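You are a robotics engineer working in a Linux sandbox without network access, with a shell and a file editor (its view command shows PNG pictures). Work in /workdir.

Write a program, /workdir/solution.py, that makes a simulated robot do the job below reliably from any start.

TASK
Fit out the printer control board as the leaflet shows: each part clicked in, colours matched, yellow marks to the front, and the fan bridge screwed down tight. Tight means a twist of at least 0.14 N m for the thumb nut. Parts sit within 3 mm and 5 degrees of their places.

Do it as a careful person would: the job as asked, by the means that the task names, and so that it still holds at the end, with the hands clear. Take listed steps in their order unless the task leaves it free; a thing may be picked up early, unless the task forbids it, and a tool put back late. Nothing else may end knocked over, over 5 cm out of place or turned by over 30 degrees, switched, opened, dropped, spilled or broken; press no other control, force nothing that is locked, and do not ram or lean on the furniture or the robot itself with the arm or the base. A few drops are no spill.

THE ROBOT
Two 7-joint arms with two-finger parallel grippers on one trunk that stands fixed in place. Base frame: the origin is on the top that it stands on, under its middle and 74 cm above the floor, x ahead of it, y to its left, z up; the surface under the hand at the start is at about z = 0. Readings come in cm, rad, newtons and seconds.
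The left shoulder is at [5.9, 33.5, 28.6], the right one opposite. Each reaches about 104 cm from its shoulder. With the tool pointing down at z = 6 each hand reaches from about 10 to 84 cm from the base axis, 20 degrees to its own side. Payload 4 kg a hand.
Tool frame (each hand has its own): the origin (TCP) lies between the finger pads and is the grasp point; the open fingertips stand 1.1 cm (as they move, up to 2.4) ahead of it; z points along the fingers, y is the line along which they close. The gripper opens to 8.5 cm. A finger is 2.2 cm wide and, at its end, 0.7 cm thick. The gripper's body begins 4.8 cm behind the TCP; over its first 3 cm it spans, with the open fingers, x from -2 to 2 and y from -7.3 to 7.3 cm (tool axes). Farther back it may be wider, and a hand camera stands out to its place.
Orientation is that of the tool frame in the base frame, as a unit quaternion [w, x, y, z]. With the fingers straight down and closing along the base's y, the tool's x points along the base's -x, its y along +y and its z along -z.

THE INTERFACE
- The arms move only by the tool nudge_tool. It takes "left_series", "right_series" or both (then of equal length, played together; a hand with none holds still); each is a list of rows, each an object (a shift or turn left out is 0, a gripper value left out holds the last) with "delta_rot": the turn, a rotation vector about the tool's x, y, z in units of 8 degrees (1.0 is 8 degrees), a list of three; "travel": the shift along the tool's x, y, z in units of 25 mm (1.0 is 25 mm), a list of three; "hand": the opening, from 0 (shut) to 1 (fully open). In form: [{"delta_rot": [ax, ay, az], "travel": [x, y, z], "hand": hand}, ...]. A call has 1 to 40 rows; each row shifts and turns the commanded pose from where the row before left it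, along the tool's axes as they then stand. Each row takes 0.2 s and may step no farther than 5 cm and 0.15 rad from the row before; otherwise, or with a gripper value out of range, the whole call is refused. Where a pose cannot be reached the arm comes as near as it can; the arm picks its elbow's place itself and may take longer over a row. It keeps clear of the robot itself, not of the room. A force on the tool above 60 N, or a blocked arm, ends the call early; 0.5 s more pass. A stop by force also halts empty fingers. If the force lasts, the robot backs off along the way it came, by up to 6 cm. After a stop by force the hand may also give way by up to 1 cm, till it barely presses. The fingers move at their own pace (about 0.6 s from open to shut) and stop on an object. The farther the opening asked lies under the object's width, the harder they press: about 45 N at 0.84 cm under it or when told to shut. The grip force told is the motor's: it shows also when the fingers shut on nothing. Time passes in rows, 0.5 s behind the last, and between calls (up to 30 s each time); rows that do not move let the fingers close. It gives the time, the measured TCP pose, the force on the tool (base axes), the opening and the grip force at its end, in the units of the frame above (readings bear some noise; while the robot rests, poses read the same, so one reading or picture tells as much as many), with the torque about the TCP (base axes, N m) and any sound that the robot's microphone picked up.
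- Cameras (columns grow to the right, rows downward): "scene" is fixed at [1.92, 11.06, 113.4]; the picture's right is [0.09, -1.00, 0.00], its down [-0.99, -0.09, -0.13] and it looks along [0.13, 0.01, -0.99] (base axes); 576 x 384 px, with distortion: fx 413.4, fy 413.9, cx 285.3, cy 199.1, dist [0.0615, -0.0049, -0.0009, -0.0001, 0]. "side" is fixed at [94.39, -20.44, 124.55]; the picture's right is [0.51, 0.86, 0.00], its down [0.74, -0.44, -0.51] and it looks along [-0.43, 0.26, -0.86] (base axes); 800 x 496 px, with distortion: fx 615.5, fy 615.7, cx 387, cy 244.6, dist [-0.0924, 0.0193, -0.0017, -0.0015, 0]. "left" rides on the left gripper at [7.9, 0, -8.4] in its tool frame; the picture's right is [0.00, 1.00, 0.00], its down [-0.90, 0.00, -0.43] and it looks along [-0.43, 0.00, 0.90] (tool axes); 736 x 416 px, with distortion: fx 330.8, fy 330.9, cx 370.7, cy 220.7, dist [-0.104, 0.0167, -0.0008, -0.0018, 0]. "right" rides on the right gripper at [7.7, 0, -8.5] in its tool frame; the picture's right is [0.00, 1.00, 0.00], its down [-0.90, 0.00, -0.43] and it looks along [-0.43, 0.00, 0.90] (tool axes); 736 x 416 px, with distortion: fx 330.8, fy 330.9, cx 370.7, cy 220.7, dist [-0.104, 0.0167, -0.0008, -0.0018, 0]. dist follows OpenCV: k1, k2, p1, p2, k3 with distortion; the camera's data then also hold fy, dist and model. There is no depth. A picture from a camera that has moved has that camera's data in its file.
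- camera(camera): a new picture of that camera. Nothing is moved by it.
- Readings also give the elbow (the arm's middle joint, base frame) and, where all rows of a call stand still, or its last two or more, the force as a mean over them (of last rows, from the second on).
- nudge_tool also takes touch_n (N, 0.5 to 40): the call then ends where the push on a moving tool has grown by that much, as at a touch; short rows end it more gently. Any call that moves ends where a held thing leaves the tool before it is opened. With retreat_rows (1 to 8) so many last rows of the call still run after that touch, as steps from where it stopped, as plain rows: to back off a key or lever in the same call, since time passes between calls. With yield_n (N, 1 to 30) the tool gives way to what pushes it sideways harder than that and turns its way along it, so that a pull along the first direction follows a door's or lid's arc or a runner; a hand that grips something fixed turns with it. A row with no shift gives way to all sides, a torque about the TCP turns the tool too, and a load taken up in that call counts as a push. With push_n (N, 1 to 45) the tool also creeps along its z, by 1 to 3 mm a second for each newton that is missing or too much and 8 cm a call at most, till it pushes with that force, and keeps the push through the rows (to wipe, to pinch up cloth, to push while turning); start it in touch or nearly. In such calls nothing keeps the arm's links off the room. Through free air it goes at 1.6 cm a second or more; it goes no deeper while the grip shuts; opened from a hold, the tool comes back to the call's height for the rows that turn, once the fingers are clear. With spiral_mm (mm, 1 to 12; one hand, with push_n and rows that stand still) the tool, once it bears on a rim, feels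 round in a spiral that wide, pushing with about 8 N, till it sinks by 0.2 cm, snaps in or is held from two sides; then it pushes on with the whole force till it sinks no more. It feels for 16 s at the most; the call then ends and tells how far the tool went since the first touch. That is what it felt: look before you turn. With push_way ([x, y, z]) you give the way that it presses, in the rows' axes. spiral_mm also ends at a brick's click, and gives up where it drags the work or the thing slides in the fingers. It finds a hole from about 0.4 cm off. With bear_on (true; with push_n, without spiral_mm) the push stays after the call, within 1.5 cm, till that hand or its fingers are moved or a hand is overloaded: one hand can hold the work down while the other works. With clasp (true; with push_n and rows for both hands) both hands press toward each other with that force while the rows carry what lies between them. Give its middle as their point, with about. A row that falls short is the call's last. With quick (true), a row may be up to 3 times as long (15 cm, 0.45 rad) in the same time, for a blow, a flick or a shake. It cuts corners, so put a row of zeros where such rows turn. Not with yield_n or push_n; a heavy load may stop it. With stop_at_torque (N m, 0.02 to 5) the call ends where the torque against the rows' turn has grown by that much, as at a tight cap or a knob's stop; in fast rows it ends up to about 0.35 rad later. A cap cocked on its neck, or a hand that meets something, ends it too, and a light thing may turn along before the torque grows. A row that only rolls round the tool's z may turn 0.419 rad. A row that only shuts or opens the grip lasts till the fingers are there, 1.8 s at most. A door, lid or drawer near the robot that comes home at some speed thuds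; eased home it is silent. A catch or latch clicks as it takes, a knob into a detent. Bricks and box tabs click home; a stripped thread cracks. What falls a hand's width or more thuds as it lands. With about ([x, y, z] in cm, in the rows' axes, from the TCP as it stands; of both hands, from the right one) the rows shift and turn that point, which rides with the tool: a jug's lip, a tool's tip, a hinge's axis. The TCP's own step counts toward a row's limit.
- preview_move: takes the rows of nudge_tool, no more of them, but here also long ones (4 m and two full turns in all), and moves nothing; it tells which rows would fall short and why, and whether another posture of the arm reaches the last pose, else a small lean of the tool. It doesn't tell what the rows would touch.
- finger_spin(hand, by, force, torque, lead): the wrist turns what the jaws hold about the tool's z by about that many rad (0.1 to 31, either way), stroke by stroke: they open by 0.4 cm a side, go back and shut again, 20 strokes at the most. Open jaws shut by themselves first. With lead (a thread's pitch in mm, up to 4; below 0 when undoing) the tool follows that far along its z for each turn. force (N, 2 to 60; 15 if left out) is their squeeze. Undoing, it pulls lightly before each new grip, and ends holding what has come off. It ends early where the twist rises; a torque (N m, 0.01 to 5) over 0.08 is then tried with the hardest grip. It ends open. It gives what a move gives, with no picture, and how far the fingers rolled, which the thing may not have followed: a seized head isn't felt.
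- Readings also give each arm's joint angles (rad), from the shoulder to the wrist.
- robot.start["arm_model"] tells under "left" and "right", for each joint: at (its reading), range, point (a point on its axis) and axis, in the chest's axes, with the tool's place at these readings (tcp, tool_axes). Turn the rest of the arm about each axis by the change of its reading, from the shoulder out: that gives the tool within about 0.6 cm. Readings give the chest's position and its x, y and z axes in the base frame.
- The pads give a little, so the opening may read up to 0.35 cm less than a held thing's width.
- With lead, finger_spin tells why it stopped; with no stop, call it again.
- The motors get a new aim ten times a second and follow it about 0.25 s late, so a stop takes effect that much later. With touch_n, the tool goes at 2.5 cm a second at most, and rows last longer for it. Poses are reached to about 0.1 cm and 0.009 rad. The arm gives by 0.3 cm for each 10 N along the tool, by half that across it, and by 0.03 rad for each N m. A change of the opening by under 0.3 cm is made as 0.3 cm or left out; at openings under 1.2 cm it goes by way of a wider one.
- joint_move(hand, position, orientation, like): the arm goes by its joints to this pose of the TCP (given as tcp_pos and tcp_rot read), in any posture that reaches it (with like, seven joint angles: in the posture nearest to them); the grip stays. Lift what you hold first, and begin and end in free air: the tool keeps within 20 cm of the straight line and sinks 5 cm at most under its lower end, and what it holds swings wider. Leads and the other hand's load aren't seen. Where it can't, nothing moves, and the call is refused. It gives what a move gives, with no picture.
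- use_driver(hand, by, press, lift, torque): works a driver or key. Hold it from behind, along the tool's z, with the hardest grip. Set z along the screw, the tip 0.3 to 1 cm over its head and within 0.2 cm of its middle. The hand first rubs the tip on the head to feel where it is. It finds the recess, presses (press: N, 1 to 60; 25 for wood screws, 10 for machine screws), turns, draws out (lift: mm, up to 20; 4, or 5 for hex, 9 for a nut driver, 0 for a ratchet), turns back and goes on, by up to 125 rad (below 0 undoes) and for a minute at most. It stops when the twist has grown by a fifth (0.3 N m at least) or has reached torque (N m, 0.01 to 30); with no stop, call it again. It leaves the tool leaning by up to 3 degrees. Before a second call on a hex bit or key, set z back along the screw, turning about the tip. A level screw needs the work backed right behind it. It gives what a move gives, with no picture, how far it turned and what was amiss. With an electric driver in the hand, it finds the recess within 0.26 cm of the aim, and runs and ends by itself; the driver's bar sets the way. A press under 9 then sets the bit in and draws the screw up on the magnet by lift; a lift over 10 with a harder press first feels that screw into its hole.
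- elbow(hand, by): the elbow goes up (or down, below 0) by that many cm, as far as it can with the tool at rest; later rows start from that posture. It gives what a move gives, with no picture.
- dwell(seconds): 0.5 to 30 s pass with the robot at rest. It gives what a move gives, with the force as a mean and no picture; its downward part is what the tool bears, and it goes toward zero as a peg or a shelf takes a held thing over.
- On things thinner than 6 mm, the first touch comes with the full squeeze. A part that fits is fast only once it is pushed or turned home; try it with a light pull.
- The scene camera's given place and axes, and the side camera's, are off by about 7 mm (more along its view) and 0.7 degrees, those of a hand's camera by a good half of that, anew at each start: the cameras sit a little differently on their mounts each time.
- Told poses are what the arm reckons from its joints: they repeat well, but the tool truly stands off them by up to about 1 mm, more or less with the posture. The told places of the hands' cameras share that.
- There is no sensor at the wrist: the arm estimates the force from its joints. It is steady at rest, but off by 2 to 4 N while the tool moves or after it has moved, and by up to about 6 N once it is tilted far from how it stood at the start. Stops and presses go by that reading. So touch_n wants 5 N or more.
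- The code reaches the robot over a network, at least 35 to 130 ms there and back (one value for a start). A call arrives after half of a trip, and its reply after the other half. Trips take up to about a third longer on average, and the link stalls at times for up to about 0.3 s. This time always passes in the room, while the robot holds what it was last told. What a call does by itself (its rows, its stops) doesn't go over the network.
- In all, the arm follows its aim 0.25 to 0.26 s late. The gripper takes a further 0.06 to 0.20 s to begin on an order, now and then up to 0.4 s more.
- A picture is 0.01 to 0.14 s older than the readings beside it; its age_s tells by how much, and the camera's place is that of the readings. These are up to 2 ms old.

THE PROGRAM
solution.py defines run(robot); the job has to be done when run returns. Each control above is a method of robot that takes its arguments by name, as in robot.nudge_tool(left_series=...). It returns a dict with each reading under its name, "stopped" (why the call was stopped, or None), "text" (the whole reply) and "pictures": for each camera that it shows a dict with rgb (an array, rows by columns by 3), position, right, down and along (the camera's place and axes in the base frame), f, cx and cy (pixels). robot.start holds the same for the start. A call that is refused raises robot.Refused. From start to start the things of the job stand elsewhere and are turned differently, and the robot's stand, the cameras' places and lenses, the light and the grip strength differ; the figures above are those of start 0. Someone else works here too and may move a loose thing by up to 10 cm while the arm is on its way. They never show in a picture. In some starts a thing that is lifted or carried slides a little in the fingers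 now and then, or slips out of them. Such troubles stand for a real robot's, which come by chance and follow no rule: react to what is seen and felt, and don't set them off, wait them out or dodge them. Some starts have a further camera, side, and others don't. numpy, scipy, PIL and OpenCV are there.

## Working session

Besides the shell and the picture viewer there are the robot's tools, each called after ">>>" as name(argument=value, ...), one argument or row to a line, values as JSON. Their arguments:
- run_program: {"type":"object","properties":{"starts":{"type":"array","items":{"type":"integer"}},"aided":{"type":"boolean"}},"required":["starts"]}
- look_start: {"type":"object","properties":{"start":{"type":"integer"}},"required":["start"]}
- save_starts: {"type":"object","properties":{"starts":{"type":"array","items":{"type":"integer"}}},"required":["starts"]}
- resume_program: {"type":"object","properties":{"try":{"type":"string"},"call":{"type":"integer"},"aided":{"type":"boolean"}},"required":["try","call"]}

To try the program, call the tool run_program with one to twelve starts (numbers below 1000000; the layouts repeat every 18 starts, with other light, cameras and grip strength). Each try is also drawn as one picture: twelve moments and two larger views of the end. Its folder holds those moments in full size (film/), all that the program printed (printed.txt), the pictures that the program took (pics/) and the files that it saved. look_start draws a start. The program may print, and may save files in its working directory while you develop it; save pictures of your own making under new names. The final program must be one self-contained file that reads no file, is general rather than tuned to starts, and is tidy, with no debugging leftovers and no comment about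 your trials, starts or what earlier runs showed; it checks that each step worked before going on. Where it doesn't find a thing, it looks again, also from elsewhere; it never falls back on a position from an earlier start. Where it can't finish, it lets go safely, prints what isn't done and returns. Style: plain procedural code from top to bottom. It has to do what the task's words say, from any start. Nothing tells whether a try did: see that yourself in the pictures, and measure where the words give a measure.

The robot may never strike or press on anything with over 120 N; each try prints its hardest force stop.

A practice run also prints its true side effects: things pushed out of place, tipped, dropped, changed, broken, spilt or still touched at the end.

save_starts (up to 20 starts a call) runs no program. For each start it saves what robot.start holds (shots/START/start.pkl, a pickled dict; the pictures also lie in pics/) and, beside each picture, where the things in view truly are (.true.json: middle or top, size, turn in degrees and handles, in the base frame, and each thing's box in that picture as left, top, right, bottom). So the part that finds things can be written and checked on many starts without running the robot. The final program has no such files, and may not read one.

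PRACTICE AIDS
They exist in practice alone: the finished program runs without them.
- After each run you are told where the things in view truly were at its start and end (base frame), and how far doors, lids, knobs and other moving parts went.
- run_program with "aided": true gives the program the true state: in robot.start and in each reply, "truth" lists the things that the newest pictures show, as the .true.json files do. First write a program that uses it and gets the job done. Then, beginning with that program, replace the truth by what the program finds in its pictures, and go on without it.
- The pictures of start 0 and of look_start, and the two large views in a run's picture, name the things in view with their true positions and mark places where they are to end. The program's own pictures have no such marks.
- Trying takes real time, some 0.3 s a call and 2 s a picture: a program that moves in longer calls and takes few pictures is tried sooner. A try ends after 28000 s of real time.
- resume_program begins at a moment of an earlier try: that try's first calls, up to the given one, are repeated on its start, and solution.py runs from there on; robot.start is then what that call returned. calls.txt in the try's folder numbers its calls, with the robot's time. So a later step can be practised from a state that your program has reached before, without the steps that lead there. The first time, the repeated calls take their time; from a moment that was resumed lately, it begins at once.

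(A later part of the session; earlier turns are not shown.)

View /tmp/a.png

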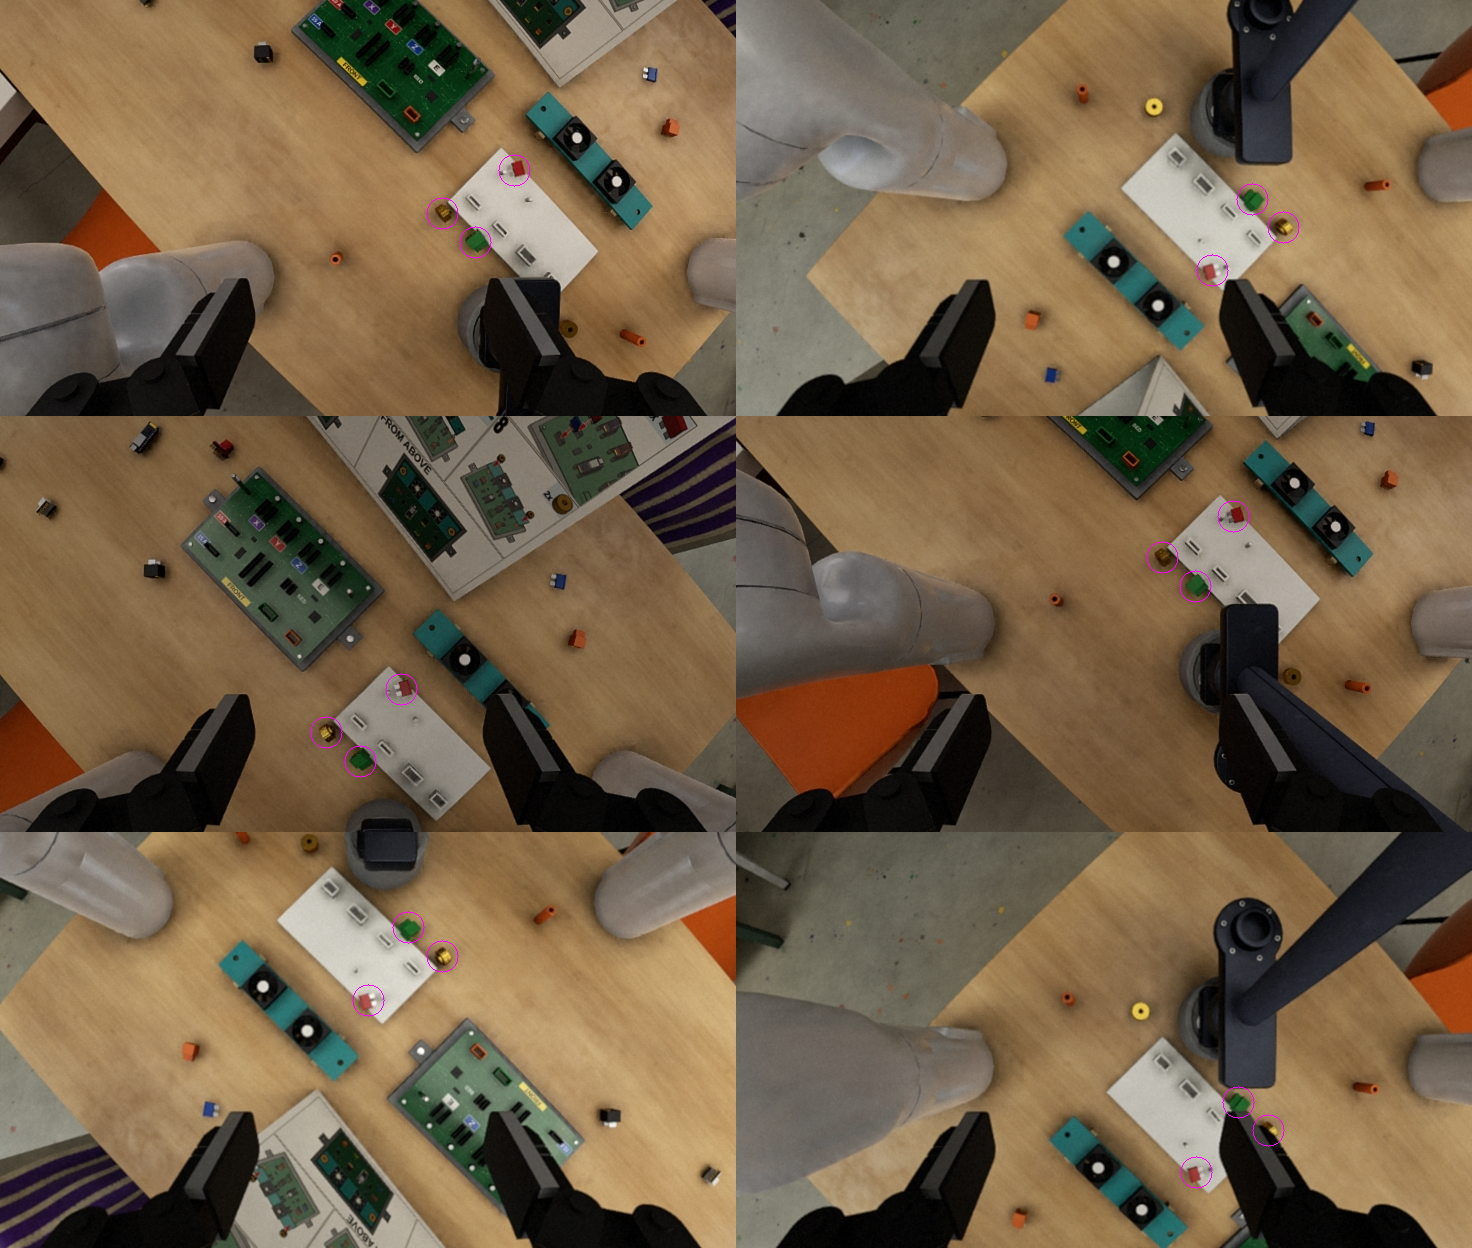

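```bash
cd /workdir/dev; cat src/31_edges.py src/32_regions.py src/33_find.py src/34_locate.py
```

```text
def edge_points(thing, eye, step):
    """Points on the outlines of the thing's solids as seen from an eye: solid, place in it, direction."""
    solids, places, directions = [], [], []
    for k, half in enumerate(thing.half):
        if thing.round[k]:
            angle = np.pi * cell_middles(np.pi * half[0], min(step, half[0]))
            ring = np.stack([np.cos(angle), np.sin(angle), 0 * angle], 1)
            lines = [(ring + side * Z, np.cross(Z, ring)) for side in (-1, 1)]
            across = unit(np.cross(Z, eye - thing.middle[k] + 1e-6 * X))
            lines += [(side * across + cell_middles(half[2], step)[:, None] * Z, Z) for side in (-1, 1)]
        else:
            lines = [(cell_middles(half[i], step)[:, None] * a + s * b + t * c, a)
                     for i, (a, b, c) in enumerate(((X, Y, Z), (Y, Z, X), (Z, X, Y))) if half[i] > 0.1
                     for s in (-1, 1) for t in (-1, 1)]
        for place, direction in lines:
            solids.append(np.full(len(place), k))
            places.append(place)
            directions.append(np.broadcast_to(direction, place.shape))
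    return np.concatenate(solids), np.concatenate(places), np.concatenate(directions)


def paint_along(thing, frame, eye, rays, hiders):
    """Range and paint that each ray meets first; hiders are (thing, pose) pairs, and OPEN is none."""
    reach, paint = np.full(len(rays), np.inf), np.full(len(rays), OPEN)
    own = np.zeros(len(rays), bool)
    for k, (other, other_frame) in enumerate([(thing, frame)] + list(hiders)):
        low, high = bounds(other)
        middle, radius = carry(other_frame, (low + high) / 2) - eye, np.linalg.norm(high - low) / 2
        near = np.flatnonzero(middle @ middle - np.maximum(rays @ middle, 0) ** 2 < radius ** 2)
        if len(near):
            far, solid = cast(other, carry(inverse(other_frame), eye), rays[near] @ other_frame[:3, :3])
            hit = far < reach[near]
            reach[near[hit]], paint[near[hit]], own[near[hit]] = far[hit], other.paint[solid[hit]], k == 0
    return reach, paint, own


def match_edges(view, thing, frame, search, step, hiders):
    """Pair points on the thing's colour edges with the nearest fitting edge in the picture."""
    camera = camera_pose(view)
    eye = camera[:3, 3]
    solid, place, direction = edge_points(thing, carry(inverse(frame), eye), step)
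    local = thing.middle[solid] + thing.half[solid] * place
    points = carry(frame, local)
    pixel, depth = project(view, points, camera)
    keep = in_picture(view, pixel, depth, search + 3)
    keep[keep] = paint_along(thing, frame, eye, unit(points[keep] - eye), hiders)[0] > \
        np.linalg.norm(points[keep] - eye, axis=1) - 0.04
    solid, place, local, points, pixel, depth = (a[keep] for a in (solid, place, local, points, pixel, depth))
    direction = direction[keep] @ frame[:3, :3].T
    sideways = unit(np.cross(points - eye, direction)) * depth[:, None] / view.focal[0]
    sides = [paint_along(thing, frame, eye, unit(points + by * sideways - eye), hiders)
             for by in (-2.0, -0.7, 0.7, 2.0)]
    before, after = sides[1][1], sides[2][1]
    bend = np.minimum(sides[0][0], 999) + np.minimum(sides[3][0], 999) - 2 * np.linalg.norm(points - eye, axis=1)
    crease = sides[1][2] & sides[2][2] & (np.abs(bend) > 2 * depth / view.focal[0])
    keep = ((before != after) | crease) & (sides[0][1] == before) & (sides[3][1] == after)
    keep &= (sides[1][2] | (before == OPEN)) & (sides[2][2] | (after == OPEN)) | \
        (sides[1][2] & (sides[2][0] > sides[1][0])) | (sides[2][2] & (sides[1][0] > sides[2][0]))
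    keep &= ~np.isin(before, (PINS, VAGUE)) & ~np.isin(after, (PINS, VAGUE))
    if not keep.any():
        return None
    solid, place, local, points, pixel, direction, sideways, before, after = (
        a[keep] for a in (solid, place, local, points, pixel, direction, sideways, before, after))
    along = unit(project(view, points + 0.01 * direction, camera)[0] - pixel)
    normal = np.stack([-along[:, 1], along[:, 0]], 1)
    normal *= np.sign(((project(view, points + sideways, camera)[0] - pixel) * normal).sum(1))[:, None]
    offsets = np.arange(-search - 2, search + 2.1, 0.5)
    line = pixel[:, None] + offsets[:, None] * normal[:, None]
    profile = sum(sample(view.image, line + by * along[:, None]) for by in (-1, 0, 1)) * view.gain / 3
    first = np.where((before == OPEN)[:, None], profile[:, :3].mean(1), PAINT_COLOURS[before])
    second = np.where((after == OPEN)[:, None], profile[:, -3:].mean(1), PAINT_COLOURS[after])
    crease = before == after
    profile = profile ** 2 / (profile.max(1, keepdims=True) + profile.min(1, keepdims=True) + 0.01)
    rise = ((profile[:, 4:] - profile[:, :-4]) * unit(second - first * ~crease[:, None])[:, None]).sum(2)
    rise[crease] = np.abs(rise[crease])
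    offsets = offsets[2:-2]
    peaks = (rise[:, 1:-1] >= rise[:, :-2]) & (rise[:, 1:-1] > rise[:, 2:])
    best = (np.where(peaks, rise[:, 1:-1], 0) * np.exp(-0.5 * (offsets[1:-1] / search) ** 2)).argmax(1) + 1
    row = np.arange(len(best))
    left, top, right = rise[row, best - 1], rise[row, best], rise[row, best + 1]
    found = offsets[best] + 0.25 * (left - right) / np.minimum(left - 2 * top + right, -1e-6)
    weight = np.where(peaks[row, best - 1], np.clip((top - 0.02) / 0.12, 0, 1), 0)
    return Record(view=view, solid=solid, place=place, local=local, normal=normal, weight=weight, crease=crease,
                  target=(pixel * normal).sum(1) + np.clip(found, -search - 1, search + 1))


def edge_errors(match, frame, camera):
    return (project(match.view, carry(frame, match.local), camera)[0] * match.normal).sum(1) - match.target


def solve(errors, weight, start, spread, scale, mean=0.0):
    """Robust least squares for pixel errors, with a normal prior of the given spread on each unknown."""
    value = np.array(start, float)
    base = errors(value)
    slope = np.stack([(errors(value + 1e-4 * e) - base) / 1e-4 for e in np.eye(len(value))], 1)
    change = np.zeros(len(value))
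    for soft in (3 * scale, 2 * scale, scale, scale, scale):
        trust = weight / (1 + ((base + slope @ change) / soft) ** 2) ** 2
        change = -np.linalg.solve(slope.T @ (trust[:, None] * slope) + np.diag(1 / np.square(spread)),
                                  slope.T @ (trust * base) + (value - mean) / np.square(spread))
    return value + change


def fit_edges(thing, frame, views, searches, step, spread=(0.5, 0.5, 0.5, 0.2, 0.2, 0.2), axes=None, known=()):
    """Refine a pose till the thing's edges lie on those in the views. Gives it with the last matches.

    The spread tells how far it may shift along and turn about the axes, its own if none are given."""
    hinge = pose(frame[:3, :3] if axes is None else axes, carry(frame, np.mean(bounds(thing), 0)))
    rest, change, matches = inverse(hinge) @ frame, np.zeros(6), []
    for search in searches:
        matches = [m for m in (match_edges(v, thing, frame, search, step, v.hiders + list(known)) for v in views) if m]
        if not matches:
            break
        cameras = [camera_pose(m.view) for m in matches]
        change = solve(lambda six: np.concatenate([edge_errors(m, hinge @ twist(six) @ rest, c)
                                                   for m, c in zip(matches, cameras)]),
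                       np.concatenate([m.weight for m in matches]), change, np.array(spread), 0.3 * search + 0.2)
        frame = hinge @ twist(change) @ rest
    return frame, matches


def edge_agreement(matches, frame):
    """The share of the expected edge points that have a clear edge within a pixel."""
    if not matches:
        return 0.0
    agree = np.concatenate([(m.weight * (np.abs(edge_errors(m, frame, camera_pose(m.view))) < 1))[~m.crease]
                            for m in matches])
    return float(agree.sum() / (len(agree) + 1))


def directions_index(ways):
    """The cell of a 24 x 12 grid on the sphere that each direction falls into."""
    around = (np.arctan2(ways[..., 1], ways[..., 0]) / (2 * np.pi) % 1 * 24).astype(int) % 24
    return around * 12 + (np.arccos(np.clip(ways[..., 2], -1, 1)) / np.pi * 11.999).astype(int)


def surface_of(thing):
    """Points over the thing's surface, their paints, and the area that each shows in each direction."""
    if "surface" in thing.cache:
        return thing.cache["surface"]
    low, high = bounds(thing)
    step = np.sqrt(((high - low) * np.roll(high - low, 1)).sum() / 200)
    points, normals, areas, paints = [], [], [], []
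    for paint, middle, half, is_round in zip(thing.paint, thing.middle, thing.half, thing.round):
        for axis in (2,) if is_round else range(3):
            first, second = np.eye(3)[[axis - 1, axis - 2]] * half
            grid = np.array(list(itertools.product(cell_middles(first.max(), step), cell_middles(second.max(), step))))
            area = 4 * first.max() * second.max() / len(grid)
            grid = grid[np.linalg.norm(grid, axis=1) < (1 if is_round else 2)]
            for normal in np.eye(3)[axis] * [[-1], [1]]:
                points.append(middle + normal * half + grid @ np.array([first, second]))
                normals.append(np.tile(normal, (len(grid), 1)))
                areas.append(np.full(len(grid), area))
        if is_round:
            grid = np.array(list(itertools.product(cell_middles(np.pi * half[0], step), cell_middles(half[2], step))))
            normals.append(np.c_[np.cos(np.pi * grid[:, 0]), np.sin(np.pi * grid[:, 0]), np.zeros(len(grid))])
            points.append(middle + (normals[-1] + grid[:, 1:] * Z) * half)
            areas.append(np.full(len(grid), 4 * np.pi * half[0] * half[2] / len(grid)))
        paints += [paint] * (sum(map(len, points)) - len(paints))
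    points, normals, areas, paints = (*map(np.concatenate, (points, normals, areas)), np.array(paints))
    outer = (distance_to(thing, points + 0.002 * normals) > 0) & (paints != VAGUE) & (areas > 0.1 * step ** 2)
    points, normals, areas, paints = points[outer], normals[outer], areas[outer], paints[outer]
    shown = []
    for around, down in itertools.product((np.arange(24) + 0.5) * np.pi / 12, (np.arange(12) + 0.5) * np.pi / 12):
        way = np.array([np.cos(around) * np.sin(down), np.sin(around) * np.sin(down), np.cos(down)])
        free = cast(thing, points + 0.002 * normals, np.tile(way, (len(points), 1)))[1] < 0
        shown.append(free * areas * np.maximum(normals @ way, 0))
    thing.cache["surface"] = points.astype(np.float32), paints, np.array(shown, np.float32)
    return thing.cache["surface"]


def evidence(view, centre, radius, known):
    """A close-up of the view around a point, telling for each paint how much better than the known
    things it explains each pixel, and how far off those things are."""
    eye = camera_pose(view)[:3, 3]
    distance, way = np.linalg.norm(centre - eye), unit(centre - eye)
    across = unit(np.cross(camera_pose(view)[:3, 1], way))
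    axes = np.stack([across, np.cross(way, across), way], 1)
    span = radius / np.sqrt(max(distance ** 2 - radius ** 2, 0.3 * distance ** 2))
    size = int(np.clip(2 * span * view.focal[0], 24, 110))
    line = span * cell_middles(size / 2, 1)
    rays = unit(np.stack([*np.meshgrid(line, line), np.ones((size, size))], -1)) @ axes.T
    pixel, depth = project(view, eye + distance * rays)
    reach, paint, _ = paint_along(TABLE, pose(), eye, rays.reshape(-1, 3), view.hiders + known)
    reach = np.where(in_picture(view, pixel, depth, 1).ravel(), reach * (rays @ way).ravel(), 0)
    gain = cv2.GaussianBlur(gain_over(view, pixel, paint).reshape(size, size, -1), (0, 0), 0.7).reshape(size * size, -1)
    return Record(camera=inverse(pose(axes, eye)), size=size, focal=size / 2 / span, gain=gain,
                  distance=np.float32(distance), reach=reach.astype(np.float32), weight=min(1.0, 22 / distance) ** 2,
                  share=(reach.reshape(size, size)[size // 3:-size // 3, size // 3:-size // 3] > distance - radius).mean())


def region_score(thing, frames, closeups):
    """For each pose, the evidence over the area that the thing would show, and that area."""
    points, paints, shown = surface_of(thing)
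    total, area = np.zeros(len(frames)), np.zeros(len(frames))
    middle = np.mean(bounds(thing), 0)
    for closeup in closeups:
        seen = (closeup.camera @ frames).astype(np.float32)
        x, y, depth = (seen[:, k, :3] @ points.T + seen[:, k, 3:] for k in range(3))
        column, row = (np.clip(v * closeup.focal / np.maximum(depth, 1) + closeup.size / 2, 0, closeup.size - 1)
                       .astype(np.int32) for v in (x, y))
        index = row * closeup.size + column
        weight = shown[directions_index(unit(inverse(seen)[:, :3, 3] - middle))] * (closeup.reach[index] > depth - 0.3)
        weight *= (closeup.distance / np.maximum(depth, 1)) ** 2
        total += closeup.weight * (weight * closeup.gain[index, paints]).sum(1)
        area += closeup.weight * weight.sum(1)
    return total, area


def climb(score, frames, pivot, spread, keep, rounds=9, tries=14):
    """Improve many poses by ever smaller random shifts and turns (base axes), dropping the weaker ones."""
    random = np.random.default_rng(2)
    values = score(frames)
    counts = np.geomspace(len(frames), min(keep, len(frames)), rounds).round().astype(int)
    for count, scale in zip(counts, np.geomspace(1, 0.15, rounds)):
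        best = np.argsort(-values)[:count]
        frames, values = frames[best], values[best]
        steps = random.normal(size=(count, tries * max(1, 12 // count), 6)) * np.array(spread) * scale
        steps[:, ::2, 3:] *= 0.3
        rots = turn(steps[..., 3:]) @ frames[:, None, :3, :3]
        moved = pose(rots, carry(frames, pivot[None]) + steps[..., :3] - rots @ pivot)
        scores = score(moved.reshape(-1, 4, 4)).reshape(count, -1)
        better = scores.max(1) > values
        frames[better], values[better] = moved[np.arange(count), scores.argmax(1)][better], scores.max(1)[better]
    order = np.argsort(-values)
    return frames[order], values[order]


# ---------------------------------------------------------------- finding things

GRID_STEP = 0.5
GRID = np.stack(np.meshgrid(np.arange(-10, 70, GRID_STEP), np.arange(-68, 86, GRID_STEP), [0.8]), -1)[:, :, 0]
FLAT = np.array([1, 1, 0, 0, 0, 1])


def gain_over(view, pixel, paint):
    """How much better each paint explains the pixels than the paints that are expected there."""
    odds = paint_odds(sample(view.image, pixel) * view.gain).reshape(len(paint), -1)
    expected = 0.8 * odds[np.arange(len(odds)), paint] + 0.2 * odds[:, VAGUE]
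    return np.clip(np.log(0.95 * odds + 0.05 * odds[:, VAGUE:VAGUE + 1]) - np.log(expected)[:, None], -3, 3)


def table_map(views, known):
    """The mean evidence for each paint over a grid just above the table.

    Pale wood hardly differs from the table in colour, so its evidence is that of a light ridge."""
    total, count = 0, 0.7
    for view in views:
        eye = camera_pose(view)[:3, 3]
        pixel, depth = project(view, GRID)
        seen = in_picture(view, pixel, depth, 1).ravel()
        away = (GRID - eye).reshape(-1, 3)
        reach, paint = np.zeros(len(away)), np.full(len(away), VAGUE)
        reach[seen], paint[seen], _ = paint_along(TABLE, pose(), eye, unit(away[seen]), view.hiders + known)
        weight = ((reach > np.linalg.norm(away, axis=1) - 2) * unit(away)[:, 2] ** 2).astype(np.float32)
        gain = np.maximum(gain_over(view, pixel, paint), -1)
        light = np.log(sample(view.image, pixel).sum(2) + 20)
        wooden = cv2.erode(((gain[:, VAGUE] < 0.5) & (paint == WOOD)).reshape(light.shape) * 1.0, np.ones((5, 5)))
        gain[:, PALE] = (wooden * np.clip(20 * (light - cv2.GaussianBlur(light, (0, 0), 1.6)), -2, 2)).ravel()
        total, count = total + weight[:, None] * gain, count + weight[:, None]
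    return (total / count).reshape(GRID.shape[:2] + (-1,))


def table_outline(evidence_map):
    """Half the length and width of the table's top, and its pose."""
    wood = cv2.erode((evidence_map[..., VAGUE] < -0.3).astype(np.uint8), np.ones((3, 3)))
    outline = max(cv2.findContours(wood, cv2.RETR_EXTERNAL, cv2.CHAIN_APPROX_SIMPLE)[0], key=cv2.contourArea)
    middle, size, angle = cv2.minAreaRect((GRID[0, 0, :2] + GRID_STEP * outline).astype(np.float32))
    return np.array(size) / 2, pose(turn(angle * DEG * Z), (*middle, 0))


def within_table(table, points):
    """How far points lie within the table's edges."""
    half, frame = table
    return (half - np.abs(carry(inverse(frame), points)[..., :2])).min(-1)


def beyond_table(table):
    """A flat border that stands for whatever is seen past the table's edges."""
    (x, y), frame = table
    return shape([box("vague", side * (x + 49), 0, -1, 0.01, 100, 2 * y + 200) for side in (-1, 1)] +
                 [box("vague", 0, side * (y + 49), -1, 0.012, 2 * x, 100) for side in (-1, 1)]), frame


def tops_of(level, apart, count):
    """The cells of the highest local maxima of a map."""
    window = np.ones((2 * int(apart / GRID_STEP) + 1,) * 2)
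    rows, columns = np.nonzero((level == cv2.dilate(level, window)) & (level > 0.1))
    return sorted(zip(rows, columns), key=lambda cell: -level[cell])[:count]


def stamp(level, thing, paint, angles, count):
    """The level poses in which the thing's paint, seen from above, best matches a map."""
    size = int(np.linalg.norm(np.abs(bounds(thing)).max(0)[:2]) / GRID_STEP) + 4
    line = np.arange(-size, size + 1) * GRID_STEP
    above = np.stack(np.meshgrid(line, line, [50.0]), -1).reshape(-1, 3)
    scores = []
    for angle in angles:
        solid = cast(thing, above @ turn(angle * Z), np.tile(-Z, (len(above), 1)))[1].reshape(len(line), -1)
        around = cv2.dilate((solid >= 0) * 1.0, np.ones((5, 5))) * (solid < 0)
        kernel = (solid >= 0) * (thing.paint[solid] == PAINT_NAMES.index(paint)) - 0.7 * around
        scores.append(cv2.filter2D(level.astype(np.float32), -1, kernel, borderType=cv2.BORDER_CONSTANT))
    scores = np.array(scores)
    return [pose(turn(angles[scores[:, row, column].argmax()] * Z), GRID[row, column] * [1, 1, 0])
            for row, column in tops_of(scores.max(0), 6, count)]


def layer(evidence_map, *paints):
    return evidence_map[..., [PAINT_NAMES.index(p) for p in paints]].max(2).astype(np.float32)


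def best_views(views, point, known, count):
    """The views that show a point best."""
    worth = []
    for view in views:
        eye = camera_pose(view)[:3, 3]
        points = point + np.array([[0, 0, 0], [1, 1, 0], [1, -1, 0], [-1, 1, 0], [-1, -1, 0]]) * 0.8
        reach = paint_along(TABLE, pose(), eye, unit(points - eye), view.hiders + known)[0]
        distance = np.linalg.norm(point - eye)
        worth.append((in_picture(view, *project(view, points), 4) & (reach > distance - 3.5)).mean() ** 2 / distance)
    return [views[k] for k in np.argsort(worth)[::-1][:count] if worth[k] > 0.1 * max(worth)]


def yaws(count, full=2 * np.pi):
    return turn(np.arange(count)[:, None] * full / count * Z)


def scorer(thing, views, centre, radius, known):
    closeups = [evidence(view, centre, radius, known) for view in views]
    return lambda frames: region_score(thing, frames, closeups)[0]


def match_board(view, frame, slack):
    """The board's edges matched in one view, whose camera may be off by the slack; None if they don't fit."""
    score = scorer(BOARD, [view], frame[:3, 3], 16, [])
    frame = climb(score, frame[None].copy(), np.zeros(3), FLAT * slack * [1, 1, 0, 0, 0, 0.03], 1, 6, 5)[0][0]
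    frame, matches = fit_edges(BOARD, frame, [view], (5, 4, 3, 2), 0.3, (1, 1, 1, 0.02, 0.02, 0.05))
    if matches and len(matches[0].weight) > 150 and edge_agreement(matches, frame) > 0.35:
        return matches[0]
    return None


def match_fingers(view):
    """The fingers' edges matched in a view, from the best of several first guesses."""
    fingers, bare = view.hiders[0][0], Record(**{**vars(view), "hiders": []})
    score = scorer(fingers, [bare], view.tool[:3, 3], 8, [])
    frame = climb(score, view.tool[None].copy(), np.zeros(3), [0.4, 0.4, 0.4, 0, 0, 0], 1, 6, 5)[0][0]
    ray = unit(frame[:3, 3] - view.told[:3, 3])
    fits = [fit_edges(fingers, pose(at=by * ray) @ frame, [bare], (9, 6, 4, 3, 2), 0.15, (1, 1, 1, 0.01, 0.01, 0.01))
            for by in (-0.4, 0.4, 1.2)]
    frame, matches = max(fits, key=lambda fit: edge_agreement(fit[1], fit[0]))
    return matches[0] if edge_agreement(matches, frame) > 0.4 else None


def calibrate(hands, views, board):
    """Correct the hand cameras' mounts from the fingers and the board; gives the board's pose."""
    showing = [v for v in views if in_picture(v, *project(v, board[:3, 3]), 0)]
    on_board = [m for m in (match_board(v, board, 0.7) for v in showing) if m]
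    on_fingers = [m for m in map(match_fingers, views[::2]) if m]
    names = [hand.name for hand in hands]

    def errors(value):
        frame = board @ twist(value[12:])
        return np.concatenate([
            edge_errors(m, frame if k < len(on_board) else m.view.tool,
                        m.view.told @ twist(value[6 * names.index(m.view.hand):][:6]))
            for k, m in enumerate(on_board + on_fingers)])

    value = np.r_[hands[0].mount, hands[1].mount, np.zeros(6)]
    spread = np.r_[np.tile([0.5, 0.5, 0.5, 0.01, 0.01, 0.01], 2), 2, 2, 0.004, 1e-5, 1e-5, 0.1]
    weight = 0.2 * np.concatenate([m.weight for m in on_board + on_fingers])
    for scale in (10, 3, 1.2):
        value = solve(errors, weight, value, spread, scale)
    hands[0].mount[:], hands[1].mount[:] = value[:6], value[6:12]
    log("calibrate", len(on_board), len(showing), len(on_fingers), value, [round(float(np.median(np.abs(edge_errors(m, board @ twist(value[12:]), camera_pose(m.view))))), 1) for m in on_board], [round(float(np.median(np.abs(edge_errors(m, m.view.tool, camera_pose(m.view))))), 1) for m in on_fingers])  #DBG
    return board @ twist(value[12:])


def middle_of(thing):
    return np.mean(bounds(thing), 0)


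def turn_onto(a, b):
    """The least turn that takes one direction onto another."""
    axis = np.cross(a, b)
    if np.linalg.norm(axis) < 1e-6:
        axis = 1e-9 * np.cross(a, np.eye(3)[np.abs(a).argmin()])
    return turn(unit(axis) * np.arccos(np.clip(a @ b, -1, 1)))


def resting_ways(thing):
    """The directions in the thing's frame that may point down when it rests on a level top."""
    if "ways" not in thing.cache:
        hull = ConvexHull(corners_of(thing))
        ways = []
        for normal in hull.equations[:, :3]:
            face = hull.simplices[hull.equations[:, :3] @ normal > 0.9999]
            plane = turn_onto(normal, Z)[:2].T
            outline = cv2.convexHull((hull.points[face.ravel()] @ plane).astype(np.float32))
            if cv2.pointPolygonTest(outline, tuple(middle_of(thing) @ plane), True) > 0.02 and \
                    all(normal @ way < 0.999 for way in ways):
                ways.append(normal)
        thing.cache["ways"] = np.array(ways)
    return thing.cache["ways"]


def corners_of(thing):
    square = np.array(list(itertools.product((-1, 1), repeat=3)))
    circle = np.array([(np.cos(a), np.sin(a), z) for a in np.arange(24) * np.pi / 12 for z in (-1, 1)])
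    return np.concatenate([middle + half * (circle if is_round else square)
                           for middle, half, is_round in zip(thing.middle, thing.half, thing.round)
                           if half[2] > 0.03])


def distinct(thing, frames, count):
    """The first few of the poses that differ from each other."""
    kept = []
    for frame in frames:
        if len(kept) < count and not any(is_like(thing, frame, other, 0.5, 0.45) for other in kept):
            kept.append(frame)
    return kept


def is_like(thing, a, b, distance, angle):
    """Whether two poses put a thing in the same place, a ring's turn about its axis aside."""
    along = abs(a[:3, 2] @ b[:3, 2]) if is_reversible(thing) else a[:3, 2] @ b[:3, 2]
    apart = np.arccos(np.clip(along, -1, 1)) if is_ring(thing) else angle_between(a[:3, :3], b[:3, :3])
    return apart < angle and np.linalg.norm(carry(a, middle_of(thing)) - carry(b, middle_of(thing))) < distance


def search_part(thing, views, centre, slack, known):
    """A few likely poses of a small thing near a point, by its colours alone, with their scores."""
    middle = middle_of(thing)
    radius = np.linalg.norm(bounds(thing)[1] - middle)
    closeups = [evidence(view, centre, radius + 1.5 * slack + 0.5, known) for view in views]
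    corners = corners_of(thing).astype(np.float32)

    def score(frames):
        sunk = np.maximum(-(frames[:, 2, :3].astype(np.float32) @ corners.T).min(1) - frames[:, 2, 3] - 0.1, 0)
        return region_score(thing, frames, closeups)[0] - 10 * sunk ** 2 * len(views)

    downs = np.array([-Z, Z, X, unit(X - Z)]) if is_ring(thing) else np.r_[np.eye(3), -np.eye(3)]
    rots = (yaws(14)[:, None] @ np.array([turn_onto(down, -Z) for down in downs])).reshape(-1, 3, 3)
    frames, values = climb(score, pose(rots, centre - rots @ middle), middle,
                           [0.6 * slack, 0.6 * slack, 0.4, 0.3, 0.3, 0.3], 8, 9, 10)
    return distinct(thing, frames[values > values[0] - 0.2 * abs(values[0]) - 0.1], 3), closeups


def settled(thing, frame, known):
    """The pose close by in which the thing rests on the level top under it, or None."""
    ways, middle = resting_ways(thing) @ frame[:3, :3].T, middle_of(thing)
    rot = turn_onto(ways[ways[:, 2].argmin()], -Z) @ frame[:3, :3]
    level = pose(rot, carry(frame, middle) - rot @ middle)
    above = carry(frame, middle) + 0.5 * Z
    top = above[2] - paint_along(TABLE, pose(), above, -Z[None], known)[0][0]
    drop = carry(level, corners_of(thing))[:, 2].min() - top
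    return shift(z=-drop) @ level if abs(drop) < 0.6 else None


def judge(thing, frame, matches, closeups):
    """How well a pose fits: its colours, for each unit of the area that the thing usually shows, and its edges."""
    usual = surface_of(thing)[2].sum(1).mean() * sum(c.weight * c.share for c in closeups)
    colours, edges = region_score(thing, frame[None], closeups)[0][0] / (usual + 1e-6), edge_agreement(matches, frame)
    return Record(frame=frame, matches=matches, colours=colours, edges=edges, value=colours + 1.5 * edges,
                  amount=colours * surface_of(thing)[2].sum(1).mean())


def edge_step(thing):
    return np.linalg.norm(np.subtract(*bounds(thing))) / 45 + 0.04


def room_around(thing, frame, known, table):
    points = carry(frame, hull_points(thing))
    return room_clearance(known, points[None], np.zeros(len(points)), table)[0]


def polish(thing, frame, views, closeups, known):
    """The better of the free and the resting fit from a pose; a thing only stays askew where it leans on another."""
    step = edge_step(thing)
    free = judge(thing, *fit_edges(thing, frame, views, (4, 2, 2), step, known=known), closeups)
    level = settled(thing, free.frame, known)
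    if level is None:
        return free
    resting = judge(thing, *fit_edges(thing, level, views, (4, 2, 2), step, FLAT * 0.5 + 1e-5, np.eye(3), known), closeups)
    resting.value += 0.2 if room_around(thing, free.frame, known, False) < 0.3 else 0.8
    return max(free, resting, key=lambda fit: fit.value)


def half_turned(frame):
    return frame @ pose(turn(np.pi * Z))


def look_alikes(thing, frame):
    """The poses that are most easily taken for the given one: it is turned over about the middle of its body."""
    if is_ring(thing):
        return [frame @ pose(turn(np.pi * X), 2 * middle_of(thing))]
    body = thing.paint == thing.paint[0]
    centre = ((thing.middle - thing.half)[body].min(0) + (thing.middle + thing.half)[body].max(0)) / 2
    return [frame @ pose(rot, centre - rot @ centre) for rot in turn(np.pi * np.eye(3))]


def locate_part(thing, views, centre, slack, known, earlier):
    """The best fit of a small thing near a point, where it had an earlier pose."""
    guesses, closeups = search_part(thing, views, centre, slack, known)
    fits = [polish(thing, guess, views, closeups, known) for guess in guesses + [earlier]]
    best = max(fits, key=lambda fit: fit.value)
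    fits += [polish(thing, guess, views, closeups, known) for guess in look_alikes(thing, best.frame)]
    return max(fits, key=lambda fit: fit.value)
```

```bash
cd /workdir/dev; cat src/21_models.py src/42_cell.py scene3.py; grep -h "holder\|^.\{12\}bridge\|leaflet" ../runs/018_start*/log.txt | cut -c1-120
```

```text
BOARD_HEIGHT = 1.6
SOCKET_TOP = 0.82
STUD_TOP = 4.75
DRIVER_PLACES = {"purple": -5.7, "red": -1.9, "blue": 1.9, "white": 5.7}


def board_shape():
    solids = [box("board", 0, 0, -0.16, 0, 21, 13), box("vague", 0, 0, -0.95, -0.16, 20, 12),
              box("grey", 0, 0, -BOARD_HEIGHT, -0.95, 23, 14.6), box("vague", 0, 0, -BOARD_HEIGHT, -0.952, 27.4, 2.4),
              box("yellow", -1.4, -5.95, 0, 0.004, 4.6, 0.8),
              box("vague", 3.4, -4.8, 0, 1.0, 2.3, 1.06), box("vague", 7.8, -4.8, 0, 1.002, 1.52, 0.8),
              box("orange", 7.8, -4.8, 0, 1.0, 1.78, 1.06)]
    for colour, x in DRIVER_PLACES.items():
        solids += [box("black", x + side * 0.64, 3.8, 0, SOCKET_TOP, 0.48, 2.27) for side in (-1, 1)]
        solids += [box("white" if colour == "white" else "vague", x, 1.9, 0, 0.004, 2.0, 1.1),
                   rod("black", x, 5.8, 0, 0.71, 0.55), rod("white", x, 5.8, 0.71, 0.72, 0.55)]
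    for side in (-1, 1):
        solids += [box("black", -1.4 + side * 0.762, -2.2, 0, SOCKET_TOP, 0.49, 4.03),
                   box("black", 3.0 + side * 0.505, -0.8, 0, SOCKET_TOP, 0.56, 1.48),
                   box("black", -7.2, -2.6 + side * 1.8, 0, SOCKET_TOP, 2.0, 0.65),
                   box("vague", -9.2, -2.6 + side * 1.8, 0, 0.004, 2.0, 1.1),
                   rod("vague", side * 9.2, 3.8, 0, STUD_TOP, 0.5), rod("vague", side * 12.7, 0, -0.95, -0.65, 0.95)]
    solids += [box("black", x, y, 0, 0.1, width, depth) for x, y, width, depth in (
        (-4.4, 0.2, 0.6, 0.5), (-4.4, -2.2, 0.8, 1.4), (6.2, 0.4, 1.0, 0.4), (7.8, -1.2, 1.2, 1.2))]
    return shape(solids)


def holder_shape():
    solids = [box("white", 0, 0, 0, 0.58, 19, 10)] + [rod("white", x, 2.6, 0.58, 1.8, 0.5) for x in (-7.15, -2.38)]
    for x, width, depth, height in ((-7.15, 2.2, 0.82, 1.25), (-2.38, 2.2, 0.82, 1.25),
                                    (2.4, 2.58, 1.36, 1.46), (7.12, 2.0, 1.36, 1.46)):
        solids += [box("white", x, -2.6, 0.58, height, width, depth),
                   box("grey", x, -2.6, 0.58, height + 0.003, width - 0.42, depth - 0.42)]
    return shape(solids)


BOARD, HOLDER = board_shape(), holder_shape()
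TABLE = shape([box("wood", 0, 0, -5, 0, 900, 900)])
REST = shape([box("pale", 0, 0, 0, 0.4, 13, 1.1)] + [box("pale", x, 0, 0, 1.38, 1, 5.2) for x in (-7, 7)])
LEAFLET = shape([box("paper", 0, 0.2, 0, 29, 42, 0.4)])
LEAFLET_FOOT = shape([box("paper", 0, 9.65, 0, 0.5, 42, 19.3)] +
                     [box("paper", 0, 10.5 + 0.3 * z, z, z + 4, 34, 15 - 0.6 * z) for z in (0, 4, 8, 12)])
LEAFLET_LEAN = pose(turn(-29.4 * DEG * X), (0, 0, 0.6))


def make_parts():
    """The parts in the leaflet's order, each with its place on the board and the turns that leave it the same."""
    same = np.eye(4)[None]
    either_way = pose(yaws(2))
    rows = [(colour + " stepper driver", driver_shape(colour), (x, 3.8, SOCKET_TOP), same)
            for colour, x in DRIVER_PLACES.items()]
    rows += [("relay", relay_shape(), (3.0, -0.8, SOCKET_TOP), same),
             ("processor module", processor_shape(), (-1.4, -2.2, SOCKET_TOP), same),
             ("red fuse", fuse_shape("red"), (-7.2, -0.8, SOCKET_TOP), either_way),
             ("blue fuse", fuse_shape("blue"), (-7.2, -4.4, SOCKET_TOP), either_way),
             ("orange terminal block", terminal_shape("orange", 1.51), (7.8, -4.8, 1.0), same),
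             ("green terminal block", terminal_shape("green", 2.03), (3.4, -4.8, 1.0), same)]
    spacer, nut, any_way = spacer_shape(), nut_shape(), pose(yaws(8))
    either_end = np.r_[any_way, any_way @ pose(turn(np.pi * X), 3.4 * Z)]
    rows += [(name + " spacer", spacer, (x, 3.8, 0), either_end) for name, x in (("left", -9.2), ("right", 9.2))]
    rows += [("fan bridge", bridge_shape(), (0, 3.8, 3.4), either_way)]
    rows += [(name + " thumb nut", nut, (x, 3.8, 3.8), any_way) for name, x in (("left", -9.2), ("right", 9.2))]
    return [Record(name=name, thing=thing, place=shift(*place), turns=turns, frame=None, fitted=False,
                   last_place=None, ruled_out=[], failed_grips=[], misses=0, tries=0)
            for name, thing, place, turns in rows]


def make_cell(robot):
    """All that is known about the robot and the table. Until it has been seen, the table counts as piled high."""
    hands = [make_hand(name, robot.start) for name in ("left", "right")]
    trunk = [rod("vague", 0, 0, 0, 5, 10), box("vague", -2, 0, 5, 11, 19, 6.4)]
    for hand in hands:
        trunk += [rod("vague", *hand.points[0, :2], 0, 18, 9.4),
                  box("vague", hand.points[0, 0] - 4, hand.points[0, 1], 0, 10, 4, 6)]
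    unseen = shape([box("vague", 58, 0, 0, 26.5, 70, 200), box("vague", 0, 80, 0, 26.5, 50, 56),
                    box("vague", 0, 0, 0, 7, 50, 200)])
    mast = shape([box("vague", 0, 0, 0, 130, 6.5, 4)]), pose(turn(-12.3 * DEG * Y), (0, 0, 9))
    cell = Record(robot=robot, hands=hands, parts=make_parts(), furniture={"trunk": (shape(trunk), pose()), "mast": mast},
                  clutter=[(unseen, pose())], clicks=0, setbacks=0, random=np.random.default_rng(0))
    note_readings(cell, robot.start)
    for hand in hands:
        hand.camera = inverse(hand.tool) @ make_view(robot.start["pictures"][hand.name], hand.mount).told
    return cell
from lib import *
import lib; lib.log=lambda *a: None
TR=pickle.load(open('truth.pkl','rb')); CAL=pickle.load(open('cal.pkl','rb'))
def truth_for(part,T):
    n=part.name
    key='spacer' if 'spacer' in n else 'nut' if 'nut' in n else 'relay' if 'relay' in n else n
    return [t for t in T if key in t['name']]
for arg in sys.argv[1:]:
    n,s=arg.split(':'); s=int(s); t0=time.time()
    if n in('008','010') and not os.path.exists(rundir(s,n)+'/studied.pkl'):
        cell,_=load_run(90,'014'); hands,V=load_views(s,n,mounts=CAL[s][0]); cell.board=CAL[s][1]
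    else: cell,V=load_run(s,n)
    T=TR[s%18]
    views=[v for v in V if v.tag=='survey'][:10]
    cell.parts=make_parts()
    cell.furniture={k:v for k,v in cell.furniture.items() if k in('trunk','mast')}
    cell.table=table_outline(table_map(views,known_things(cell)))
    cell.furniture['board']=BOARD,cell.board
    find_furniture(cell,views); find_missing(cell,views); note_clutter(cell,views)
    bad=[]
    for p in cell.parts:
        if p.frame is None: bad.append(p.name+':none'); continue
        d=min(np.linalg.norm(centre_of(p)-t['centre']) for t in truth_for(p,T))
        if d>0.9: bad.append('%s:%.1f'%(p.name,d))
    f=[]
    for k,key in (('holder','holder'),('rest','bridge rest')):
        t=[t for t in T if key in t['name']]
        f.append('%s %s'%(k,'none' if k not in cell.furniture else '%.1f'%np.linalg.norm(cell.furniture[k][1][:2,3]-t[0]['centre'][:2]) if t else '?'))
    print(arg,s%18,cell.table[0].round(),f,bad,'clutter in work area',[c for c in [np.r_[bounds(t)[0][:2], bounds(t)[1]].round().astype(int).tolist() for t, _ in cell.clutter] if c[1]<45],'%.0fs'%(time.time()-t0),flush=True)
    pickle.dump(cell,open('/tmp/cell_%d.pkl'%(s%18),'wb'))
[  80| 193] leaflet 0.80 [51.05 -5.81 -0.  ]
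[  80| 210] holder 0.82 [ 30.31 -37.62  -0.  ]
[  80| 266] bridge 3.68 0.89 [ 43.44 -34.52   1.47] rest 0.21 [ 36.3  -18.35  -0.  ]
[  79| 185] leaflet 0.90 [47.45 22.83  0.  ]
[  79| 209] holder 0.67 [25.37 -8.45 -0.  ]
[  79| 293] bridge 3.20 0.80 [ 40.68 -19.32   0.74] rest 0.63 [37.37 -8.86 -0.  ]
[  89| 251] leaflet 0.82 [40.96 29.27 -0.  ]
[  89| 271] holder 0.79 [17.19 -7.3  -0.  ]
[  89| 354] bridge 3.05 0.87 [34.46  6.51  0.8 ] rest 0.70 [33.3  -9.04 -0.  ]
[  81| 257] leaflet 0.70 [47.2   4.09  0.  ]
[  81| 275] holder 0.81 [ 40.63 -13.6    0.  ]
[  81| 352] bridge 3.30 0.78 [ 20.76 -12.35   1.38] rest 0.35 [ 20.77 -12.35  -0.  ]
[  80| 202] leaflet 0.84 [49.62  1.45 -0.  ]
[  80| 229] holder 0.83 [ 29.88 -30.73  -0.  ]
[  80| 275] bridge 2.68 0.82 [ 59.   -29.6    0.26] rest 0.53 [ 49.32 -31.71  -0.  ]
[  79| 167] leaflet 0.90 [46.45 27.7   0.  ]
[  79| 183] holder 0.59 [ 26.93 -10.01  -0.  ]
[  79| 222] bridge 2.83 0.69 [49.41 -9.08  1.41] rest 0.07 [45.73 -9.81  0.  ]
[  82| 193] leaflet 0.77 [42.4  16.48 -0.  ]
[  82| 221] holder 0.80 [21.27 -8.97 -0.  ]
[  82| 302] bridge 2.98 0.76 [ 37.71 -11.18   0.2 ] rest 0.49 [33.23 -8.99 -0.  ]
[  82| 208] leaflet 0.84 [42.37 24.08  0.  ]
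[  82| 231] holder 0.85 [21.38 -8.97 -0.  ]
[  82| 306] bridge 3.27 0.92 [ 34.6  -11.95   1.42] rest 0.23 [ 34.63 -11.92   0.  ]
[  74| 230] leaflet 0.77 [52.7  10.66 -0.  ]
[  74| 252] holder 0.84 [62.66 27.63  0.  ]
[  74| 302] bridge 3.31 0.88 [ 43.3  -14.08   1.47] rest 0.31 [ 43.32 -14.08   0.  ]
[  78| 184] leaflet 0.87 [51.71 -4.46  0.  ]
[  78| 201] holder 0.75 [ 29.01 -35.41  -0.  ]
[  78| 234] bridge 3.42 0.89 [ 48.85 -39.28   0.37] rest 0.58 [ 43.56 -36.44  -0.  ]
[  81| 194] leaflet 0.86 [46.84 10.03  0.  ]
[  81| 229] holder 0.73 [27.95 -7.75 -0.  ]
[  81| 310] bridge 3.14 0.92 [40.47 -6.76  1.39] rest 0.36 [40.5  -6.74  0.  ]
[  80| 240] leaflet 0.81 [49.54 13.84  0.  ]
[  80| 264] holder 0.76 [ 31.31 -13.98  -0.  ]
[  80| 321] bridge 3.24 0.89 [ 49.   -21.19  -0.02] rest 0.74 [ 42.8  -13.58  -0.  ]
```

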